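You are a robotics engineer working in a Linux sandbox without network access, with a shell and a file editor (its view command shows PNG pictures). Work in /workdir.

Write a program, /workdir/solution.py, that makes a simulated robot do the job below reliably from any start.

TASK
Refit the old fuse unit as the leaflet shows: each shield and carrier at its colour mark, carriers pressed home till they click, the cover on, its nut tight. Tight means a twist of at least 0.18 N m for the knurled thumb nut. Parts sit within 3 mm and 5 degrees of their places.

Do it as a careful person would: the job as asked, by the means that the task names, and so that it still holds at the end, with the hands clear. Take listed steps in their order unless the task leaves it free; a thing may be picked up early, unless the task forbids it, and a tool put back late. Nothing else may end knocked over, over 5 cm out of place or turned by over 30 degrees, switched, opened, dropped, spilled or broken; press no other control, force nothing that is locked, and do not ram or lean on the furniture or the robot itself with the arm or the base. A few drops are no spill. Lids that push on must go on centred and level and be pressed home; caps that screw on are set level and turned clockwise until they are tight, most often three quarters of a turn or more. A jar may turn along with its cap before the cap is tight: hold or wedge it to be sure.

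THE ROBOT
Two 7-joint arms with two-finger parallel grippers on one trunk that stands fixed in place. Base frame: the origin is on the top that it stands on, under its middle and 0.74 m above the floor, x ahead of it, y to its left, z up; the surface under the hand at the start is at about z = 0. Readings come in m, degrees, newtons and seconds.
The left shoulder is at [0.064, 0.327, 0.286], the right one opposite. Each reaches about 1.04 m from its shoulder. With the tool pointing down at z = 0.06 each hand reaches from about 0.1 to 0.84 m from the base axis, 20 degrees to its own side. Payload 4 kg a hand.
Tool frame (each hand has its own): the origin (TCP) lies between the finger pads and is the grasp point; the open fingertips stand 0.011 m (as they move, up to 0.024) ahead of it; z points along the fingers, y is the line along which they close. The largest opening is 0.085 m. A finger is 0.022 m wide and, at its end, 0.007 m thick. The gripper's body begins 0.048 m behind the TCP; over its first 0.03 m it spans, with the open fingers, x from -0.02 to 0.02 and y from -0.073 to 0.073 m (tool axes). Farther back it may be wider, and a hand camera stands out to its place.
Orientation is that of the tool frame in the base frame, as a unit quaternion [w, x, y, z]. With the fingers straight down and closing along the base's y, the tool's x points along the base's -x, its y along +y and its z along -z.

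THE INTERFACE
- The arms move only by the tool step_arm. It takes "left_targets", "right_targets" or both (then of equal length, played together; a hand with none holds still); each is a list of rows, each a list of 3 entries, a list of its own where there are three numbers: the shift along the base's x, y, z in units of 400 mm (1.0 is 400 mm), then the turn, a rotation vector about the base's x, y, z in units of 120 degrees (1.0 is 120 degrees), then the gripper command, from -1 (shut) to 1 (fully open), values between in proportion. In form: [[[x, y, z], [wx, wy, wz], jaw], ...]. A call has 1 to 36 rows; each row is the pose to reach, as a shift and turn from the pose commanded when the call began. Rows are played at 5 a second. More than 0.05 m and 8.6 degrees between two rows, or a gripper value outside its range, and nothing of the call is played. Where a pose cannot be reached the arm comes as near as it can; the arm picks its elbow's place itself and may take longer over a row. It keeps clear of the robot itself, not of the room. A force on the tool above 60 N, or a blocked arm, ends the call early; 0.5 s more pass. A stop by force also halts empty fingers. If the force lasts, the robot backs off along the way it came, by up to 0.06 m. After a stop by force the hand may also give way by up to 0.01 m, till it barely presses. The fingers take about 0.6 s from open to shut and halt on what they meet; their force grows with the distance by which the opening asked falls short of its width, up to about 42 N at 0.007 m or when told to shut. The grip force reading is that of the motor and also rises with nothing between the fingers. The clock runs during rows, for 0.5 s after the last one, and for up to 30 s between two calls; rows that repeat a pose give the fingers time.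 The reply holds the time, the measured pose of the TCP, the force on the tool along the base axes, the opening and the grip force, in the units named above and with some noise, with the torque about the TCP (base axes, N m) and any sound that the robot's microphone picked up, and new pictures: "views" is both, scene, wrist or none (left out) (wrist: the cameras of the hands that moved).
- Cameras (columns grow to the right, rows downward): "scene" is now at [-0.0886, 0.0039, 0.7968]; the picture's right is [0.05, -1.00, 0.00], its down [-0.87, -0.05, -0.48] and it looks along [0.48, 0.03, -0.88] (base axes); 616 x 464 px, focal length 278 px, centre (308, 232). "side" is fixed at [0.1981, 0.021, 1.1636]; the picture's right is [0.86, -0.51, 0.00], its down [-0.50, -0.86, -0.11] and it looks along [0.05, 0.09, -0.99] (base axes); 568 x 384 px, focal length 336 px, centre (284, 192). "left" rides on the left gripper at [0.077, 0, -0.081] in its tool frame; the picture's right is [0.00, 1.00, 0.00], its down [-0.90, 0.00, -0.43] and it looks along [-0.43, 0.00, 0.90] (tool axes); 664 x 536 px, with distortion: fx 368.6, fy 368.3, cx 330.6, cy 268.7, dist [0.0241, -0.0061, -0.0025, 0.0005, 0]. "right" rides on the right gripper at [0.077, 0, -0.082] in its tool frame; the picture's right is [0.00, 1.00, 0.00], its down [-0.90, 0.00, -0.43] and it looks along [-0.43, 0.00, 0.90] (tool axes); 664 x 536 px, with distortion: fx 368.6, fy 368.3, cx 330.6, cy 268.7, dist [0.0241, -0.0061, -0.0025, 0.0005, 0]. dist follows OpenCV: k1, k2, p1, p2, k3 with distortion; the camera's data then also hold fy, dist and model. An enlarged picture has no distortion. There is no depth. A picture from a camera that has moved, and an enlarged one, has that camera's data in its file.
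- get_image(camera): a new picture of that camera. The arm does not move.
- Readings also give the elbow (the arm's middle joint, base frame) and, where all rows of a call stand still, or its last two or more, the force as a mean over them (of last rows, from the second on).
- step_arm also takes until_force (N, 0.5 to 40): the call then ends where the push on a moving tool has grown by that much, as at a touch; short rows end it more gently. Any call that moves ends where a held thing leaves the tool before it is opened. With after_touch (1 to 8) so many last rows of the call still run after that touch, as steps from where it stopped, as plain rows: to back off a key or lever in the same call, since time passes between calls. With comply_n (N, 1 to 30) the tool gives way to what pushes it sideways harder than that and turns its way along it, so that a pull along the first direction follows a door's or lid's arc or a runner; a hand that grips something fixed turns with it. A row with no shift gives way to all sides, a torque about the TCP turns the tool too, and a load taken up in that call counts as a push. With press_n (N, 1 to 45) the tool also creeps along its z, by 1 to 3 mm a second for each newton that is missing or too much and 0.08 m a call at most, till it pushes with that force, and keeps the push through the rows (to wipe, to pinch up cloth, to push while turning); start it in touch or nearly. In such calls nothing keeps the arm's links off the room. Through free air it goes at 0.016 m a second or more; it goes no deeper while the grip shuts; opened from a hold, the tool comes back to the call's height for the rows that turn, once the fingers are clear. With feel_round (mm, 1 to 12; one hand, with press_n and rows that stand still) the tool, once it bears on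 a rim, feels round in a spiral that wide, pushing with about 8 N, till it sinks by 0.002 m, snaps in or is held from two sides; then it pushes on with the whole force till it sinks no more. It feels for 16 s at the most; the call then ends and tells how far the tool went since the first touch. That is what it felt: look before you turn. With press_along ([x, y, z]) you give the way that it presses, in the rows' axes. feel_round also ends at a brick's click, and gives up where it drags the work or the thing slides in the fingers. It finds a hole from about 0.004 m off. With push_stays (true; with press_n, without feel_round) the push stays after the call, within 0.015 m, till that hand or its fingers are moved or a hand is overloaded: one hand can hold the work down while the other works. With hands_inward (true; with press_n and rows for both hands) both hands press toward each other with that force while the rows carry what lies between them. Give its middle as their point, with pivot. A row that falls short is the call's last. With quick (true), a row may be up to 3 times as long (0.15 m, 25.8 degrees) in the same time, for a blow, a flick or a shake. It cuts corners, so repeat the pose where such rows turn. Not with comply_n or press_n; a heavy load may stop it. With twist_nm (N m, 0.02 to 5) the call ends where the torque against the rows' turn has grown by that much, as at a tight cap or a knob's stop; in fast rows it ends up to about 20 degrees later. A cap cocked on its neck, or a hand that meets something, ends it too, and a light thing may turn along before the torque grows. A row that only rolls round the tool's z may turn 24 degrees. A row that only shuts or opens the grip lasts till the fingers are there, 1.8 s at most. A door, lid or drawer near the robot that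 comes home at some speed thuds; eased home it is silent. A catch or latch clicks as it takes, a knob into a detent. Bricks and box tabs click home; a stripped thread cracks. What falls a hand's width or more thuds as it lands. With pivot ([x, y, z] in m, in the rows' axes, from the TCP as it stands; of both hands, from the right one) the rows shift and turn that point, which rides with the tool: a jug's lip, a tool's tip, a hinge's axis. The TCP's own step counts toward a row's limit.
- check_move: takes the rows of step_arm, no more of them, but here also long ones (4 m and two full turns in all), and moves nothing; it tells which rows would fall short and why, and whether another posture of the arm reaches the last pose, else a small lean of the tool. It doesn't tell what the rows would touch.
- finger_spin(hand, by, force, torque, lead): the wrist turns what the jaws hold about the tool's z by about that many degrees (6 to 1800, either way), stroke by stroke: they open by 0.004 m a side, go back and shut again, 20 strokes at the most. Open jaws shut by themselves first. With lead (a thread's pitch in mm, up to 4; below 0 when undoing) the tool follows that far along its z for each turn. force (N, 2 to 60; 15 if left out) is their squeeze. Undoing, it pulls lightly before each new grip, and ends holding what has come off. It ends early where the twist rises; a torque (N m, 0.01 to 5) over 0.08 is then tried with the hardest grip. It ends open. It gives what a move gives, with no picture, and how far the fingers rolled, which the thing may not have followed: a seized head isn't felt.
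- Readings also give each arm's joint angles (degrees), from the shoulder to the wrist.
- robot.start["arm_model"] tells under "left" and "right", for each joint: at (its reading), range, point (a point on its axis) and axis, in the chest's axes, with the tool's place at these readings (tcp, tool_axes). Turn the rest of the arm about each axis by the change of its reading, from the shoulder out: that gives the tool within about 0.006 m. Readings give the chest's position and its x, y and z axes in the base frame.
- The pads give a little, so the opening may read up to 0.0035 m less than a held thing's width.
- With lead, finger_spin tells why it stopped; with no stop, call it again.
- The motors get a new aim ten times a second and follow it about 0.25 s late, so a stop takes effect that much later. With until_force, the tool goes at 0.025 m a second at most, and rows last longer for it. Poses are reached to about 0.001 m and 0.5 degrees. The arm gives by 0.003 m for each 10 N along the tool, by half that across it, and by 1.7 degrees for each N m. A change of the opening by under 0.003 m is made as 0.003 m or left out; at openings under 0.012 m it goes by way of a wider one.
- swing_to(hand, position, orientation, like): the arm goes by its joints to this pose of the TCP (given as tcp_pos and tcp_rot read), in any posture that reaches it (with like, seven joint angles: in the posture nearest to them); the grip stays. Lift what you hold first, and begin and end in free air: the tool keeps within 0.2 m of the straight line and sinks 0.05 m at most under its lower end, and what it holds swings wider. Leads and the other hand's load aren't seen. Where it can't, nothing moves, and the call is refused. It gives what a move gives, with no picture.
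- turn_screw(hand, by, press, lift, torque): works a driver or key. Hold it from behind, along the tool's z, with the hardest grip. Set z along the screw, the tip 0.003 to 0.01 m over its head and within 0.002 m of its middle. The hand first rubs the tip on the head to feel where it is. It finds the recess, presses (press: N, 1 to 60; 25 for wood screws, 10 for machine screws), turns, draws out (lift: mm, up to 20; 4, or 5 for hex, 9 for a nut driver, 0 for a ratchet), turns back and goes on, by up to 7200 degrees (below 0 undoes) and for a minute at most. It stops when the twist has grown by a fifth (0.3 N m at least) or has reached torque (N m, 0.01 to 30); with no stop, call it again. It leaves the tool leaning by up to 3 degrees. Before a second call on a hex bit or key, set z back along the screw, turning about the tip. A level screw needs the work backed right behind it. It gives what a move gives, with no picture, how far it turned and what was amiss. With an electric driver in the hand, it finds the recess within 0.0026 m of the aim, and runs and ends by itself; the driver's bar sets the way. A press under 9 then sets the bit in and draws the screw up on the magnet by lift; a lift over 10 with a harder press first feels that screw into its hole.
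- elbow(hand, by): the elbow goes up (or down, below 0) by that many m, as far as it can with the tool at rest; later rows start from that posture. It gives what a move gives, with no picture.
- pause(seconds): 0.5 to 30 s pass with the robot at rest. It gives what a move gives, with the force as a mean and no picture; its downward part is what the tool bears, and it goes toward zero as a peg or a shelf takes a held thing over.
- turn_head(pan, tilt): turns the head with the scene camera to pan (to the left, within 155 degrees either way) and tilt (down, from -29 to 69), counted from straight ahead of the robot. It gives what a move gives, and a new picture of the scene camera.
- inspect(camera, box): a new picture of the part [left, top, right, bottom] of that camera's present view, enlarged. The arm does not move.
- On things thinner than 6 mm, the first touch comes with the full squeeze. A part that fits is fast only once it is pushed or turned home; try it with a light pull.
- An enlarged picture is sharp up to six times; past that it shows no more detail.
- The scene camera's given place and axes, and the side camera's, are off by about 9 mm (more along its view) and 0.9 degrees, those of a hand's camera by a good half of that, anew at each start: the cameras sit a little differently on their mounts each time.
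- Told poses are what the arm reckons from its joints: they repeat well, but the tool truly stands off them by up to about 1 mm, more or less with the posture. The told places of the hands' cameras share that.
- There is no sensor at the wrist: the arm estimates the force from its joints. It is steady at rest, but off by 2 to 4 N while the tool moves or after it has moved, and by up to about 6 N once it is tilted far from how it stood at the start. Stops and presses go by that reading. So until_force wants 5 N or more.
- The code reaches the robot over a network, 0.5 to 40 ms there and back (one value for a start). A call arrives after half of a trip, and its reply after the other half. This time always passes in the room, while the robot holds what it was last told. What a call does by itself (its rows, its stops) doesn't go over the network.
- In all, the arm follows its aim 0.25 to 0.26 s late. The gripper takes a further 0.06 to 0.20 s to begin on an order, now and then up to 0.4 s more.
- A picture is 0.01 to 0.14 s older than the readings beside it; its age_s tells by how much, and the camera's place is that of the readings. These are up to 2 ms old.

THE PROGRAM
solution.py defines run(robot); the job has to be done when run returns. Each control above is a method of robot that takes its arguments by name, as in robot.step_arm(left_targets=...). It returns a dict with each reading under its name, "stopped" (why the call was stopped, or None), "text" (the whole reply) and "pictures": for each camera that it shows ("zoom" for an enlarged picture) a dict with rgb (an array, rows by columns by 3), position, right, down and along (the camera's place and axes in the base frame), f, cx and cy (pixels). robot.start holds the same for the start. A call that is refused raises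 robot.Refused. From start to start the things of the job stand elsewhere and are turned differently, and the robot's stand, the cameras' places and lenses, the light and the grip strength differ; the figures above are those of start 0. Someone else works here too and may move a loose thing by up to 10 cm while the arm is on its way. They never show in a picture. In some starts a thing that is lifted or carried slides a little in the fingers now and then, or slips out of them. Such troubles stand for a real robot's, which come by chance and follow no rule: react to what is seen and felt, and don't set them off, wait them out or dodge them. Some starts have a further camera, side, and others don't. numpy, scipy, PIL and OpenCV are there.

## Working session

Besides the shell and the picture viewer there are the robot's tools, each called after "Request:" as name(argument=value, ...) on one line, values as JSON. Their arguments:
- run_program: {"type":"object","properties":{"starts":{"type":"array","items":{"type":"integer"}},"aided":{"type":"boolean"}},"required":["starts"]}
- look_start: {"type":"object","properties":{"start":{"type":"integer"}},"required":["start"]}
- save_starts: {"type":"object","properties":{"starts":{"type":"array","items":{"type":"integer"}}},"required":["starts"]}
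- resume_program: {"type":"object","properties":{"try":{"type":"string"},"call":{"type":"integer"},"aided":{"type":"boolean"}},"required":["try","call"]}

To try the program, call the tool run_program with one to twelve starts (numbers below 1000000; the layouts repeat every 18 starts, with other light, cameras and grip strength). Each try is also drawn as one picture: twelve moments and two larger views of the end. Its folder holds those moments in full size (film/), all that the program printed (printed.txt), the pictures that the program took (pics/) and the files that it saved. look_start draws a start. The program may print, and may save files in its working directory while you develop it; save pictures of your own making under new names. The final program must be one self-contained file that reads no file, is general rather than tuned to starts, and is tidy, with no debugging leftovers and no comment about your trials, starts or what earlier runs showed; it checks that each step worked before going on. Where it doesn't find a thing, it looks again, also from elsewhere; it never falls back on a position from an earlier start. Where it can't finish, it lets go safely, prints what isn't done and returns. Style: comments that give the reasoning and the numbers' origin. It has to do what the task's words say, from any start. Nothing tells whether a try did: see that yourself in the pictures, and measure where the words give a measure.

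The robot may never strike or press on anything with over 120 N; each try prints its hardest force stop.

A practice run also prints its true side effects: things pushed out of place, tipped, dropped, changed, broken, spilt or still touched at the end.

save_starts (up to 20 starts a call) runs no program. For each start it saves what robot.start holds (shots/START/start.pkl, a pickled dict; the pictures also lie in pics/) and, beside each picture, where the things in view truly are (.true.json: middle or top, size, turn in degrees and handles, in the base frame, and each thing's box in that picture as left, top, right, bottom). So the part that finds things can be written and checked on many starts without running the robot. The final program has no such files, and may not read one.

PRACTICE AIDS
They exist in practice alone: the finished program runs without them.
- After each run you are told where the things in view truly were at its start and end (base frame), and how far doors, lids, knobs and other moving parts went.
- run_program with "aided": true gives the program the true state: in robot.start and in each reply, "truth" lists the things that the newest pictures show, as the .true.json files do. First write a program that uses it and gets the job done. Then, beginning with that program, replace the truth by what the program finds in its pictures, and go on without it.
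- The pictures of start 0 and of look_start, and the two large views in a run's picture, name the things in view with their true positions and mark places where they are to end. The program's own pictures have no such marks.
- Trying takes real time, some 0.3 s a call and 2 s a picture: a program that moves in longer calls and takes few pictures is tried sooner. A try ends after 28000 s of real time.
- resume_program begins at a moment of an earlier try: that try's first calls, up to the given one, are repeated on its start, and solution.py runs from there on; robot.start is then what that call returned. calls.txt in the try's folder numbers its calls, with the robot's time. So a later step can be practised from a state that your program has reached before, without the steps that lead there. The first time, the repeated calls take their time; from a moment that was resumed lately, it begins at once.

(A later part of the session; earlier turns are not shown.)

```bash
cd /workdir && ls -la && ls -la src && wc -l src/*
```

```text
total 384
drwxr-xr-x  8 agent agent  4096 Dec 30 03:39 .
drwxr-xr-x 22 root  root   4096 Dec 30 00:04 ..
-rw-r--r--  1 agent agent  1629 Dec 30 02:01 ba.py
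-rw-r--r--  1 agent agent  1608 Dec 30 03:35 ba2.py
-rw-r--r--  1 agent agent  1589 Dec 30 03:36 ba3.py
-rw-r--r--  1 agent agent   311 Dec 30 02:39 build.py
-rw-r--r--  1 agent agent  1312 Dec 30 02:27 col.py
-rw-r--r--  1 agent agent  4782 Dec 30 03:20 dev.py
-rw-r--r--  1 agent agent   216 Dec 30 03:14 dev1.py
-rw-r--r--  1 agent agent  1605 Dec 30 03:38 dv.py
-rw-r--r--  1 agent agent   367 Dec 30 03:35 ed.py
-rw-r--r--  1 agent agent   789 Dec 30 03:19 ev.py
-rw-r--r--  1 agent agent  1472 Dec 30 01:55 ex1.py
-rw-r--r--  1 agent agent  2736 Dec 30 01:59 ex2.py
-rw-r--r--  1 agent agent  2003 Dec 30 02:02 ex3.py
-rw-r--r--  1 agent agent  1698 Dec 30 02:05 ex4.py
-rw-r--r--  1 agent agent  2219 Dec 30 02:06 ex5.py
-rw-r--r--  1 agent agent  2639 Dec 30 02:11 ex6.py
-rw-r--r--  1 agent agent   648 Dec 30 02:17 ex7.py
-rw-r--r--  1 agent agent  1492 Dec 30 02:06 exlib.py
-rw-r--r--  1 agent agent  2744 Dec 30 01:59 kin.py
-rw-r--r--  1 agent agent  1494 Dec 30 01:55 lib0.py
-rw-r--r--  1 agent agent  1035 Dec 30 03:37 lv.py
-rw-r--r--  1 agent agent  1129 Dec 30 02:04 m1.py
-rw-r--r--  1 agent agent   618 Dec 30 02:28 mont.py
-rw-r--r--  1 agent agent   702 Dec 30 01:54 montage.py
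drwxr-xr-x  2 agent agent  4096 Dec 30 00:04 pics
-rw-r--r--  1 agent agent   249 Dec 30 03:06 plan_all.sh
-rw-r--r--  1 agent agent 92779 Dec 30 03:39 prog.py
drwxr-xr-x 14 agent agent  4096 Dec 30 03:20 runs
drwxr-xr-x 38 agent agent  4096 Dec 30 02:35 shots
-rw-r--r--  1 agent agent  1547 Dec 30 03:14 snap.py
-rw-r--r--  1 agent agent 96609 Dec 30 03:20 solution.py
drwxr-xr-x  2 agent agent  4096 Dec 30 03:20 src
drwxr-xr-x  3 agent agent  4096 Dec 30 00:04 start0
-rw-r--r--  1 agent agent  1502 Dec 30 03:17 sv.py
-rw-r--r--  1 agent agent   263 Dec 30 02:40 t1.py
-rw-r--r--  1 agent agent   597 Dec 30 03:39 t10.py
-rw-r--r--  1 agent agent   745 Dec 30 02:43 t2.py
-rw-r--r--  1 agent agent  2616 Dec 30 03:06 t3.py
-rw-r--r--  1 agent agent   693 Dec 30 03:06 t4.py
-rw-r--r--  1 agent agent   885 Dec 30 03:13 t5.py
-rw-r--r--  1 agent agent   510 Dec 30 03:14 t6.py
-rw-r--r--  1 agent agent   482 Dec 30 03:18 t7.py
-rw-r--r--  1 agent agent   642 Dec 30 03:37 t8.py
-rw-r--r--  1 agent agent  1577 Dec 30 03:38 t9.py
-rw-r--r--  1 agent agent   392 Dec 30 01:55 tab.py
-rw-r--r--  1 agent agent  2021 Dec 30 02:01 tools.py
drwxr-xr-x  2 agent agent  4096 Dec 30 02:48 v
total 112
drwxr-xr-x 2 agent agent  4096 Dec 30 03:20 .
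drwxr-xr-x 8 agent agent  4096 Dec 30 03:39 ..
-rw-r--r-- 1 agent agent  6530 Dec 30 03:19 a_geometry.py
-rw-r--r-- 1 agent agent  7591 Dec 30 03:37 b_models.py
-rw-r--r-- 1 agent agent 15878 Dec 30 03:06 c_arm.py
-rw-r--r-- 1 agent agent 12725 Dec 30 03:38 d_sight.py
-rw-r--r-- 1 agent agent 11827 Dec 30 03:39 e_find.py
-rw-r--r-- 1 agent agent 10770 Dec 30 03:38 f_bench.py
-rw-r--r-- 1 agent agent 10810 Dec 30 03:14 g_plan.py
-rw-r--r-- 1 agent agent  8155 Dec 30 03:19 h_scout.py
-rw-r--r-- 1 agent agent  8493 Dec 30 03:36 i_job.py
  174 src/a_geometry.py
  164 src/b_models.py
  304 src/c_arm.py
  256 src/d_sight.py
  218 src/e_find.py
  188 src/f_bench.py
  209 src/g_plan.py
  162 src/h_scout.py
  195 src/i_job.py
 1870 total
```

```bash
cd /workdir && cat src/a_geometry.py src/b_models.py src/c_arm.py
```

```text
"""Refit the old fuse unit: six shields, six carriers, the cover, then the thumb nut.

The head camera gives the overview. Each hand camera is calibrated on the unit, finds a
part once more just before it is gripped, and measures the held part against its seat.
A part that cannot go straight to its seat (it lies on its side, or too near an arm's foot,
or out of reach of the arm that reaches the seat) is first stood upright on a free spot.
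Every step is checked by touch and by sight, and repeated from what is then seen.

Poses are 4 x 4 matrices in the base frame, in metres and radians.
"""
import itertools
import math
from dataclasses import dataclass, field, replace
from functools import cached_property

import cv2
import numpy as np
from scipy.optimize import least_squares, linear_sum_assignment
from scipy.sparse.csgraph import dijkstra
from scipy.spatial.transform import Rotation

MM = 0.001
DEG = math.pi / 180
UP = np.array([0.0, 0.0, 1.0])


class Setback(Exception):
    """A step did not work; the caller recovers, looks again and tries anew."""


# ---------------------------------------------------------------------------- geometry

def frame(position=(0, 0, 0), turn=(0, 0, 0)):
    """The pose with this position and this rotation vector."""
    pose = np.eye(4)
    pose[:3, :3] = cv2.Rodrigues(np.array(turn, float))[0]
    pose[:3, 3] = position
    return pose


def frame_of(position, x_axis, z_axis):
    """The pose with this z axis, and with its x axis as near to the given one as can be."""
    z_axis = normed(z_axis)
    y_axis = normed(np.cross(z_axis, x_axis))
    pose = np.eye(4)
    pose[:3] = np.column_stack([np.cross(y_axis, z_axis), y_axis, z_axis, position])
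    return pose


def yawed(angle, position=(0, 0, 0)):
    return frame(position, (0, 0, angle))


def raised(pose, height):
    return frame((0, 0, height)) @ pose


def inverse(pose):
    return np.linalg.inv(pose)


def carried(pose, points):
    """Points given in a pose's own frame, in the frame that the pose is given in."""
    return np.asarray(points) @ pose[:3, :3].T + pose[:3, 3]


def normed(vectors):
    return np.asarray(vectors) / (np.linalg.norm(vectors, axis=-1, keepdims=True) + 1e-12)


def rotation_vector(pose):
    return Rotation.from_matrix(pose[:3, :3]).as_rotvec()


def apart(first, second):
    """The distance and the angle between two poses."""
    step = inverse(first) @ second
    return np.linalg.norm(step[:3, 3]), np.linalg.norm(rotation_vector(step))


def circle(sides):
    angles = np.arange(sides) * 2 * math.pi / sides
    return np.column_stack([np.cos(angles), np.sin(angles)])


SQUARE = np.array([[1.0, 1.0], [-1.0, 1.0], [-1.0, -1.0], [1.0, -1.0]])


def signed_distance(points, pose, half, cylinder):
    """How far points lie from the surface of a box or a cylinder (or of several); below zero inside."""
    beyond = np.abs((points - pose[..., None, :3, 3]) @ pose[..., :3, :3])
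    beyond[..., 0] = np.where(cylinder[..., None], np.hypot(beyond[..., 0], beyond[..., 1]), beyond[..., 0])
    beyond[..., 1] -= cylinder[..., None] * 10
    beyond -= half[..., None, :]
    return np.linalg.norm(np.maximum(beyond, 0), axis=-1) + np.minimum(beyond.max(-1), 0)


@dataclass(eq=False)
class Solid:
    """A box, or a cylinder along its own z, by its middle and its half sizes."""
    pose: np.ndarray
    half: np.ndarray
    cylinder: bool = False

    def at(self, pose):
        return Solid(pose @ self.pose, self.half, self.cylinder)

    def grown(self, margin):
        return Solid(self.pose, self.half + margin, self.cylinder)

    @property
    def rim(self):
        return (circle(20) if self.cylinder else SQUARE) * self.half[:2]

    @property
    def corners(self):
        levels = [np.column_stack([self.rim, np.full(len(self.rim), z)])
                  for z in (-self.half[2], self.half[2])]
        return carried(self.pose, np.vstack(levels))

    def distance(self, point):
        return signed_distance(point, self.pose, self.half, np.asarray(self.cylinder))[0]

    def hides(self, eye, points):
        """Which points the solid (a cylinder counts as its box) hides from the eye."""
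        start = (eye - self.pose[:3, 3]) @ self.pose[:3, :3]
        rays = (points - eye) @ self.pose[:3, :3] + 1e-12
        cuts = np.stack([(-self.half - start) / rays, (self.half - start) / rays])
        enter, leave = cuts.min(0).max(-1), cuts.max(0).min(-1)
        return (enter < leave) & (enter < 1) & (enter > 0)

    def balls(self):
        """Rows of x, y, z, radius that stand for the solid: balls inside it, and its corners."""
        radius = self.half.min()
        spans = [np.linspace(radius - half, half - radius, 1 + math.ceil((half / radius - 1) * 1.5))
                 for half in self.half]
        middles = carried(self.pose, list(itertools.product(*spans)))
        corners = self.corners[::2 if self.cylinder else 1]
        return np.vstack([np.column_stack([middles, np.full(len(middles), radius)]),
                          np.column_stack([corners, np.zeros(len(corners))])])


def box(x, y, z, cylinder=False):
    """A solid from its spans along x, y and z, in millimetres."""
    spans = np.array([x, y, z], float) * MM
    return Solid(frame(spans.mean(1)), np.abs(spans[:, 1] - spans[:, 0]) / 2, cylinder)


def post(radius, z):
    """An upright cylinder round the z axis, in millimetres."""
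    return box((-radius, radius), (-radius, radius), z, cylinder=True)


def rod(start, end, radius):
    """A cylinder between two points, in metres."""
    axis = np.subtract(end, start)
    pose = frame_of(np.add(start, end) / 2, np.eye(3)[np.argmin(np.abs(axis))], axis)
    return Solid(pose, np.array([radius, radius, np.linalg.norm(axis) / 2]), cylinder=True)


def placed(solids, pose, margin=0.0):
    return [solid.at(pose).grown(margin) for solid in solids]


def gaps(clusters, solids):
    """For each solid and each cluster of balls, the least distance; over 30 mm, a lower bound."""
    shapes = [np.array([getattr(solid, name) for solid in solids]) for name in ("pose", "half", "cylinder")]
    middles = clusters[..., :3].mean(1)
    bounds = (np.linalg.norm(clusters[..., :3] - middles[:, None], axis=2) + clusters[..., 3]).max(1)
    least = signed_distance(middles, *shapes) - bounds
    solid, cluster = np.nonzero(least < 30 * MM)
    near = signed_distance(clusters[cluster, :, :3], *(shape[solid] for shape in shapes))
    least[solid, cluster] = (near - clusters[cluster, :, 3]).min(1)
    return least


# ---------------------------------------------------------------------------- shapes
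# Sizes are in millimetres and were measured in calibrated pictures and by touch.

# A point on an edge: its direction, the normals of the two faces that meet there, the way
# to its darker side if that is known, whether it shows even when both faces are in view,
# and the radius to which it is rounded.
EDGE = np.dtype([("point", float, 3), ("along", float, 3), ("faces", float, (2, 3)),
                 ("dark", float, 3), ("crease", bool), ("rounding", float)])


def edge(start, end, faces, dark=(0, 0, 0), crease=True, rounding=0.0):
    """Points along one edge, clear of its corners; long edges get them more thinly."""
    length = np.linalg.norm(end - start)
    count = max(1, round(2.5 * math.sqrt(length / MM)) - 3)
    shares = np.arange(1, count + 1)[:, None] / (count + 1)
    points = np.zeros(count, EDGE)
    points["point"], points["along"] = start + shares * (end - start), (end - start) / length
    points["faces"], points["dark"], points["crease"], points["rounding"] = faces, dark, crease, rounding
    return points


def moved_edges(edges, pose):
    edges = edges.copy()
    for name in ("point", "along", "faces", "dark"):
        edges[name] = edges[name] @ pose[:3, :3].T
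    edges["point"] += pose[:3, 3]
    return edges


def solid_edges(solid, rounding=0.0):
    """A solid's edges. The points of a rounded edge lie on the axis of its rounding."""
    low, high = np.split(solid.grown(-rounding).corners, 2)
    axis = solid.pose[:3, 2]
    sides = normed(np.cross(np.roll(low, -1, 0) - low, axis))
    return np.concatenate([edge(start, end, (sides[i - 1], face), crease=sharp and not rounding, rounding=rounding)
                           for i in range(len(low)) for start, end, face, sharp in (
                               (low[i - 1], low[i], -axis, True), (high[i - 1], high[i], axis, True),
                               (low[i], high[i], sides[i], not solid.cylinder))])


def patch_edges(solid, face=1):
    """The rim of a hole or of a printed patch on a solid's top (1) or bottom (-1): dark inside."""
    rim = np.split(solid.corners, 2)[face > 0]
    axis = solid.pose[:3, 2]
    return np.concatenate([edge(start, end, (face * axis,) * 2, normed(np.cross(axis, end - start)))
                           for start, end in zip(np.roll(rim, 1, 0), rim)])


# The ways in which a box can lie.
FLAT, OVER = frame(), frame(turn=(0, math.pi, 0))
ON_SIDE, ON_END = frame(turn=(0, math.pi / 2, 0)), frame(turn=(math.pi / 2, 0, 0))


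@dataclass(eq=False)
class Kind:
    """A kind of loose thing. Its z is up when it is fitted, and it is gripped along its y."""
    name: str
    solids: list                 # its body first, round the origin
    rests: tuple = (FLAT,)       # the ways in which it can lie
    holes: list = field(default_factory=list)
    rounding: float = 0.0        # of its body's edges
    reversible: bool = False     # the same when turned over
    grip_depth: float = 0.0      # how far the fingertips go below the body's middle
    seat_height: float = 0.0     # of the body's middle over the unit's face, when fitted

    @cached_property
    def edges(self):
        return np.concatenate([solid_edges(self.solids[0], self.rounding), *map(solid_edges, self.solids[1:])]
                              + [patch_edges(hole, face) for hole in self.holes for face in (1, -1)])

    @cached_property
    def cores(self):
        """Its boxes, shrunk so that they hide its far edges and not its near ones."""
        return [solid.grown(-0.4 * MM - (solid is self.solids[0]) * self.rounding / 2)
                for solid in self.solids if not solid.cylinder]

    @cached_property
    def corners(self):
        return np.vstack([solid.corners for solid in self.solids])

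    @property
    def half(self):
        return self.solids[0].half

    def lowest(self, pose):
        return carried(pose, self.corners)[:, 2].min()

    def resting(self, turn, x, y, level):
        """The pose of such a thing when it stands turned like this on a surface at this level."""
        pose = frame((x, y, 0))
        pose[:3, :3] = turn[:3, :3]
        return raised(pose, level - self.lowest(pose))


BLADE_SPOTS = (-15, 15)
SHIELD = Kind("shield", [box((-13, 13), (-26, 26), (-6, 6))], (FLAT, ON_SIDE, ON_END),
              [box((-5.5, 5.5), (y - 1.75, y + 1.75), (-6, 6)) for y in BLADE_SPOTS], 1.3 * MM, reversible=True,
              grip_depth=1.3 * MM, seat_height=2 * MM)    # its pocket is 4 mm deep
CARRIER = Kind("carrier", [box((-11, 11), (-24, 24), (-13, 13))]
               + [box((-5, 5), (y - 1.3, y + 1.3), (-31, -13)) for y in BLADE_SPOTS],
               (FLAT, ON_SIDE, OVER, ON_END), rounding=2.1 * MM, grip_depth=6 * MM, seat_height=21 * MM)
COVER = Kind("cover", [box((-135, 135), (-37, 37), (-21.5, 21.5))]
             + [box((x - 25, x + 25), (-7, 7), (21.5, 36.5)) for x in (-67, 67)],
             holes=[post(3.5, (18, 21.5))], grip_depth=0.0, seat_height=21.5 * MM)
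NUT = Kind("nut", [post(13, (-7.5, 7.5))], (FLAT, ON_END), [post(3, (-7.5, 7.5))], reversible=True,
           grip_depth=4 * MM, seat_height=50.5 * MM)
HOLDER = Kind("holder", [box((-75, 75), (-70, 70), (-11, 11))])


@dataclass(eq=False)
class Thing:
    """A loose thing as it was last seen."""
    kind: Kind
    colour: str
    pose: np.ndarray
    match: float = 0.0           # how well the picture bore it out, from 0 to 1
    grain: float = MM            # the size of a pixel on it
    seated: bool = False

    def __str__(self):
        return f"{self.colour} {self.kind.name}".strip()

    @property
    def place(self):
        return self.pose[:3, 3]

    @property
    def trust(self):
        return self.match / math.sqrt(self.grain)

    def solids(self, margin=0.0):
        return placed(self.kind.solids, self.pose, margin)


# The unit. Its frame stands on its face at the foot of the stud, x toward the main switch.
FACE_HEIGHT = 42 * MM
WAYS = (-108, -66, -24, 24, 66, 108)
CASE = box((-154, 204.5), (-61.5, 47.5), (-30, 0))
BOARD = box((-172, 222), (-77, 63), (-42, -30))
SWITCH = box((155, 195), (-30, 30), (0, 12))
LEVER = box((164, 186), (-24, 0), (12, 28))
STUD = post(2.75, (0, 51))
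RIBS = [box((-132, 132), (side * 37.5, side * 41), (0, 3)) for side in (-1, 1)]
MARKS = [box((x - 18.5, x + 18.5), (-52.5, -41.6), (0.2, 0.2)) for x in WAYS]
POCKETS = [box((x - 13.5, x + 13.5), (-26.5, 26.5), (-4, 0)) for x in WAYS]
SLOTS = [box((x - 6, x + 6), (y - 2.4, y + 2.4), (-4, -4)) for x in WAYS for y in BLADE_SPOTS]
UNIT_SOLIDS = [CASE, BOARD, SWITCH, LEVER, STUD, *RIBS]
UNIT_EDGES = np.concatenate([patch_edges(patch) for patch in MARKS + POCKETS + SLOTS])

# The leaflet leans on its stand like a tent, 420 wide, 193 deep and 265 high. Its frame stands on
# the middle of its front foot, x away from the robot.
LEAFLET_HALF_WIDTH = 210
LEAFLET_SOLIDS = [box((-2, 2), (-LEAFLET_HALF_WIDTH, LEAFLET_HALF_WIDTH), (0, math.hypot(run, 265)))
                  .at(frame((foot * MM, 0, 0), (0, math.atan2(run, 265), 0)))
                  for foot, run in ((0, 125), (193, -68))]

# The robot's own mast: foot, ball joint, bracket, pole and head.
MAST = [post(51, (0, 36)), post(36, (36, 90)), box((-130, 74), (-24, 24), (82, 108)),
        rod((0.02, 0, 0.1), (-0.13, 0, 0.75), 0.025), box((-200, -30), (-90, 90), (720, 880))]
TABLE = box((-100, 800), (-1300, 1300), (-100, 0))
WALL = box((720, 900), (-1500, 1500), (0, 1500))
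CLUTTER = box((-100, 800), (-1300, 1300), (0, 60))    # any loose thing, seen or not, is lower


# ---------------------------------------------------------------------------- the arms

FULL_OPENING = 85 * MM
PAD_HALF_WIDTH = 11 * MM


def tip_reach(opening):
    """How far the fingertips stand ahead of the TCP.

    They swing on a link; this arc gives the stated 11 mm when open and 24 mm at the most.
    """
    return math.sqrt((57.15 * MM) ** 2 - (opening / 2 - 5.4 * MM) ** 2) - 32.5 * MM


def finger_solids(opening):
    """Tips, pads and knuckles in the tool frame: stated sizes, the rest from pictures."""
    tip, inner = tip_reach(opening) / MM, opening / 2 / MM
    return [box((-width, width), (side * inner, side * (inner + thickness)), z)
            for side in (-1, 1)
            for width, thickness, z in ((11, 7, (tip - 7, tip)), (11, 13, (tip - 40, tip - 6)),
                                        (18, 31, (-60, tip - 40)))]


# The gripper's body, its neck, a plug on the neck, the camera and the camera's housing.
PALM = [box((-20, 20), (-73, 73), (-95, -48)), post(42, (-200, -90)),
        box((-53, -30), (-18, 18), (-125, -80)), box((60, 101), (-17, 17), (-118, -77)),
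        box((35, 83), (-46, 46), (-186, -138))]
PALM_BALLS = np.vstack([solid.balls() for solid in PALM])

# Upper arm, forearm and wrist run between these joints. The links are 46 mm in radius; the
# rest is for their bends and for the elbow, whose place the arm picks by itself.
LINKS = ((1, 3, 0.068), (3, 5, 0.062), (5, 6, 0.054))


def hand_balls(opening, load=()):
    """The hand, and the solids that it carries, as balls in the tool frame."""
    return np.vstack([PALM_BALLS] + [solid.balls() for solid in [*finger_solids(opening), *load]])


def balls_at(balls, poses):
    middles = np.einsum("nij,bj->nbi", poses[:, :3, :3], balls[:, :3]) + poses[:, None, :3, 3]
    return np.concatenate([middles, np.broadcast_to(balls[:, 3:], (*middles.shape[:2], 1))], 2)


class Chain:
    """One arm's kinematics from the robot's own arm model. A posture is seven joint angles."""

    def __init__(self, start, side):
        model = start["arm_model"][side]
        axes = np.array(start["chest axes"])
        chest = frame_of(start["chest position"], axes[0], axes[2])
        self.home, self.limits = np.radians(model["at"]), np.radians(model["range"])
        self.points = carried(chest, model["point"])
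        self.axes = normed(np.array(model["axis"]) @ chest[:3, :3].T)
        self.tool = chest @ frame_of(model["tcp"], model["tool_axes"][0], model["tool_axes"][2])
        # With all joints at zero the arm stands straight up, which shows its lengths.
        self.upright, joints, axes = (value[0] for value in self.forward(np.zeros(7)))
        self.signs = np.sign(axes.sum(1))
        self.shoulder = np.array([*joints[0, :2], joints[1, 2]])
        self.lengths = np.diff([*joints[[1, 3, 5], 2], self.upright[2, 3]])

    def forward(self, postures):
        """For each posture the tool's pose, a point on each joint, and each joint's axis."""
        turns = np.atleast_2d(postures) - self.home
        poses = np.tile(np.eye(4), (len(turns), 1, 1))
        joints, axes = np.empty((2, len(turns), 7, 3))
        for index, (point, axis) in enumerate(zip(self.points, self.axes)):
            joints[:, index] = poses[:, :3, :3] @ point + poses[:, :3, 3]
            axes[:, index] = poses[:, :3, :3] @ axis
            step = Rotation.from_rotvec(turns[:, index, None] * axis).as_matrix()
            poses[:, :3, :3] = poses[:, :3, :3] @ step
            poses[:, :3, 3] = joints[:, index] - poses[:, :3, :3] @ point
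        return poses @ self.tool, joints, axes

    def follow(self, postures, pose):
        """Bring postures to a near pose with the least joint motion; tell which got there."""
        for _ in range(5):
            poses, joints, axes = self.forward(postures)
            turns = Rotation.from_matrix(pose[:3, :3] @ poses[:, :3, :3].transpose(0, 2, 1))
            misses = np.hstack([pose[:3, 3] - poses[:, :3, 3], 0.3 * turns.as_rotvec()])
            rates = np.concatenate([np.cross(axes, poses[:, None, :3, 3] - joints), 0.3 * axes], 2)
            damped = rates.transpose(0, 2, 1) @ rates + 1e-5 * np.eye(6)
            postures = postures + (rates @ np.linalg.solve(damped, misses[..., None]))[..., 0]
        return postures, np.linalg.norm(misses, axis=1) < 0.2 * MM

    def slack(self, postures):
        """How far the tightest joint is from where it should stop.

        Near a limit the arm would swing its elbow elsewhere, so 4 degrees are kept from it.
        The elbow's bend follows from the reach alone, and may come closer.
        """
        spare = np.minimum(postures - self.limits[:, 0], self.limits[:, 1] - postures)
        return (spare - np.array([4, 4, 4, 0.7, 4, 4, 4]) * DEG).min(-1)

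    def postures(self, pose):
        """Postures for a tool pose, with the elbow up or swung aside by up to 60 degrees."""
        upper, fore, hand = self.lengths
        wrist = pose[:3, 3] - hand * pose[:3, 2] - self.shoulder
        span = np.linalg.norm(wrist)
        # The elbow's limit keeps the wrist 0.243 m from the shoulder.
        if not 0.245 < span < upper + fore - 0.01:
            return np.zeros((0, 7))
        above, aside, toward = frame_of((0, 0, 0), UP, wrist)[:3, :3].T
        along = (span ** 2 + upper ** 2 - fore ** 2) / (2 * span)
        swings = np.arange(-60, 61, 20)[:, None] * DEG
        elbows = along * toward + math.sqrt(upper ** 2 - along ** 2) * (
            np.cos(swings) * above + np.sin(swings) * aside)
        hinges = normed(np.cross(elbows, wrist - elbows))
        first, second = (np.stack([np.cross(hinges, link), hinges, link], 2)
                         for link in (normed(elbows), normed(wrist - elbows)))
        bend = np.full((len(swings), 1), math.acos(first[0, :, 2] @ second[0, :, 2]))
        last = second.transpose(0, 2, 1) @ pose[:3, :3] @ self.upright[:3, :3].T
        found = np.vstack([np.hstack([shoulder, bend, roll])
                           for shoulder in self.ball_joint(first) for roll in self.ball_joint(last)])
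        # That ignores the few millimetres of offset between the links; follow() takes them up.
        found, reached = self.follow(found * self.signs, pose)
        found = (found + math.pi) % (2 * math.pi) - math.pi
        # Keeping both links' rolls small keeps all postures in one family, with short ways between.
        untwisted = (np.abs(found[:, 2]) < 92 * DEG) & (np.abs(found[:, 4]) < 120 * DEG)
        return found[reached & untwisted & (self.slack(found) > 0)]

    @staticmethod
    def ball_joint(turns):
        """The two sets of roll, bend, roll angles that give each rotation."""
        angles = np.column_stack([np.arctan2(turns[:, 1, 2], turns[:, 0, 2]),
                                  np.arccos(np.clip(turns[:, 2, 2], -1, 1)),
                                  np.arctan2(turns[:, 2, 1], -turns[:, 2, 0])])
        return angles, angles * [1, -1, 1] + [math.pi, 0, math.pi]

    def link_balls(self, joints):
        """The links as balls, for each set of joint points, from the middle of the upper arm on."""
        shares = np.linspace(1 / 6, 1, 6)[:, None]
        links = [np.concatenate([joints[:, [start]] * (1 - shares) + joints[:, [end]] * shares,
                                 np.full((len(joints), len(shares), 1), radius)], 2)
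                 for start, end, radius in LINKS]
        return np.concatenate(links, 1)[:, 2:]

    def solids(self, posture, opening):
        """The moving part of the arm as solids."""
        pose, joints, _ = (value[0] for value in self.forward(posture))
        links = [rod(joints[start], joints[end], radius).grown(np.array([0, 0, 0.05]))
                 for start, end, radius in LINKS]
        return links + placed(PALM + finger_solids(opening), pose)

    @cached_property
    def foot(self):
        """The column under the shoulder, with the socket block at its back."""
        return placed([post(49, (0, 200)), box((-72, 0), (-40, 40), (0, 90)), post(64, (200, 335))],
                      frame((*self.shoulder[:2], 0)))


def effort(start, ends):
    """The cost of going from one posture to others.

    The longest joint travel sets the time; an elbow that ends swung aside costs extra.
    """
    travel = np.abs(ends - start)
    return travel.max(-1) + 0.2 * travel.sum(-1) + 0.5 * np.abs(ends[..., 2])


class Arm:
    """One arm: its readings, its moves and what it holds."""

    def __init__(self, robot, side):
        self.robot, self.side, self.chain = robot, side, Chain(robot.start, side)
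        self.asked_opening = FULL_OPENING
        self.load = None           # the Thing in the fingers
        self.grip = None           # how it is held
        self.correction = None     # from the camera's told place to its true one
        self.read(robot.start)
        # Where the camera sits on the tool, as told; it gives the tool's pose for a picture.
        picture = robot.start["pictures"][side]
        self.mount = inverse(self.pose) @ camera_pose(picture)
        self.camera = View(picture)

    def read(self, reply):
        w, x, y, z = reply[f"{self.side}_tcp_rot"]
        self.pose = frame(reply[f"{self.side}_tcp_pos"], Rotation.from_quat([x, y, z, w]).as_rotvec())
        self.posture = np.radians(reply[f"{self.side}_joint angles"])
        self.opening = reply[f"{self.side}_gripper_width"]
        self.force = np.array(reply[f"{self.side}_ft_force"])
        self.torque = np.array(reply[f"{self.side}_torque"])
        self.reply = reply

    def call(self, control, **arguments):
        """Run a control, and raise a Setback if it is refused or if the load is gone after it."""
        try:
            self.read(control(**arguments))
        except self.robot.Refused as reason:
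            raise Setback(f"refused: {reason}") from None
        # The pads give by up to 3.5 mm; less than that, and the fingers have shut on nothing.
        if self.load and self.opening < self.grip.width - 5 * MM:
            raise Setback(f"the {self.load} left the fingers")

    def rows(self, steps, **options):
        """Play rows, each a shift and a rotation vector from the pose now commanded."""
        jaw = 2 * self.asked_opening / FULL_OPENING - 1
        rows = [[[float(value) / 0.4 for value in step[:3]],
                 [float(value) / (120 * DEG) for value in step[3:]], float(jaw)] for step in steps]
        self.call(self.robot.step_arm, **{f"{self.side}_targets": rows}, **options)

    def shift(self, offset, turn=(0, 0, 0), stride=25 * MM, **options):
        """Move in a straight line, and rest for a row so that the arm catches up."""
        count = math.ceil(max(np.linalg.norm(offset) / stride, np.linalg.norm(turn) / (7 * DEG), 1))
        shares = np.append(np.linspace(0, 1, min(count, 35) + 1)[1:], 1)
        self.rows(shares[:, None] * np.append(offset, turn), **options)

    def line(self, pose, **options):
        self.shift(pose[:3, 3] - self.pose[:3, 3], rotation_vector(pose @ inverse(self.pose)), **options)

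    def set_fingers(self, opening):
        self.asked_opening = min(opening, FULL_OPENING)
        self.rows(np.zeros((2, 6)))

    def look(self):
        """A new view from the hand's camera, which also tells where the tool now stands."""
        view = View(self.robot.get_image(camera=self.side)["pictures"][self.side], self.correction)
        self.pose = view.told @ inverse(self.mount)
        return view

    def hand_solids(self):
        """The fingers and their load, where they are now."""
        load = placed(self.load.kind.solids, self.grip.pose) if self.load else []
        return placed(finger_solids(self.opening) + load, self.pose)

    def balls(self):
        return hand_balls(self.opening, placed(self.load.kind.solids, self.grip.pose) if self.load else ())

    def reach(self, pose, rise, balls, solids):
        """Postures `rise` above a pose from which the tool can go straight down to it."""
        levels = np.array([raised(pose, height) for height in np.linspace(rise, 0, 4)])
        if gaps(balls_at(balls, levels), solids).min() < 1.5 * MM:
            return np.zeros((0, 7))
        tops = track = self.chain.postures(levels[0])
        for level in levels:
            if not len(tops):
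                break
            track, good = self.chain.follow(track, level)
            good &= (self.chain.slack(track) > 0) & (np.abs(track - tops).max(1) < 35 * DEG)
            good &= gaps(self.chain.link_balls(self.chain.forward(track)[1]), solids).min(0) > 0
            tops, track = tops[good], track[good]
        return tops

    def clearances(self, postures, balls, solids):
        """For each posture and each solid, how far the arm stays from it."""
        poses, joints, _ = self.chain.forward(postures)
        return np.minimum(gaps(balls_at(balls, poses), solids), gaps(self.chain.link_balls(joints), solids)).T

    def route(self, start, goal, balls, solids):
        """Postures that lead to the goal along straight joint lines clear of the solids, or None."""
        ends = np.array([start, goal])
        # 12 mm to spare, except round solids that the ends themselves are nearer to.
        wanted = np.minimum(12 * MM, self.clearances(ends, balls, solids).min(0) - 1 * MM)

        def clear(first, last):
            count = 2 + int(np.abs(last - first).max() / (2 * DEG))
            return (self.clearances(np.linspace(first, last, count), balls, solids) > wanted).all()

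        if clear(start, goal):
            return [goal]
        # Ways round: the direct way lifted by several heights, and postures scattered about those.
        stops = []
        for posture in np.linspace(start, goal, 5):
            pose = self.chain.forward(posture)[0][0]
            for height in (0.04, 0.09, 0.16, 0.25):
                posture = self.chain.follow(posture, raised(pose, height))[0][0]
                stops.append(posture)
        scatter = np.random.default_rng(0).normal
        stops = np.vstack([stops, *(scatter(stops, size * DEG) for size in (8, 15, 25, 35))])
        stops = stops[(self.chain.slack(stops) > 0) & (self.clearances(stops, balls, solids) > wanted).all(1)]
        nodes = np.vstack([ends, stops])
        costs = effort(nodes[:, None], nodes[None]) ** 1.2 + 0.5
        for _ in range(250):
            previous = dijkstra(costs, indices=1, return_predecessors=True)[1]
            if previous[0] < 0:
                break
            path = [0]
            while path[-1] != 1:
                path.append(previous[path[-1]])
            blocked = next((leg for leg in zip(path, path[1:]) if not clear(*nodes[list(leg)])), None)
            if blocked is None:
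                return list(nodes[path[1:]])
            costs[blocked] = costs[blocked[::-1]] = np.inf
        return None

    def swing(self, goal):
        """Go along the straight joint line to a posture."""
        poses = self.chain.forward(np.linspace(self.posture, goal, 15))[0]
        path = poses[:, :3, 3]
        # swing_to keeps the tool within 0.2 m of the straight line and at most 0.05 m under
        # its lower end. A line that strays farther is halved, so that it is still followed.
        strays = np.linalg.norm(path - np.linspace(path[0], path[-1], 15), axis=1).max() > 0.17
        if strays or path[:, 2].min() < min(path[0, 2], path[-1, 2]) - 0.04:
            self.swing((self.posture + goal) / 2)
            self.swing(goal)
            return
        x, y, z, w = Rotation.from_matrix(poses[-1, :3, :3]).as_quat().tolist()
        self.call(self.robot.swing_to, hand=self.side, position=path[-1].tolist(),
                  orientation=[w, x, y, z], like=np.degrees(goal).tolist())
        distance, angle = apart(self.pose, poses[-1])
        if distance > 10 * MM or angle > 3 * DEG:
            raise Setback(f"the {self.side} arm stopped short")
```

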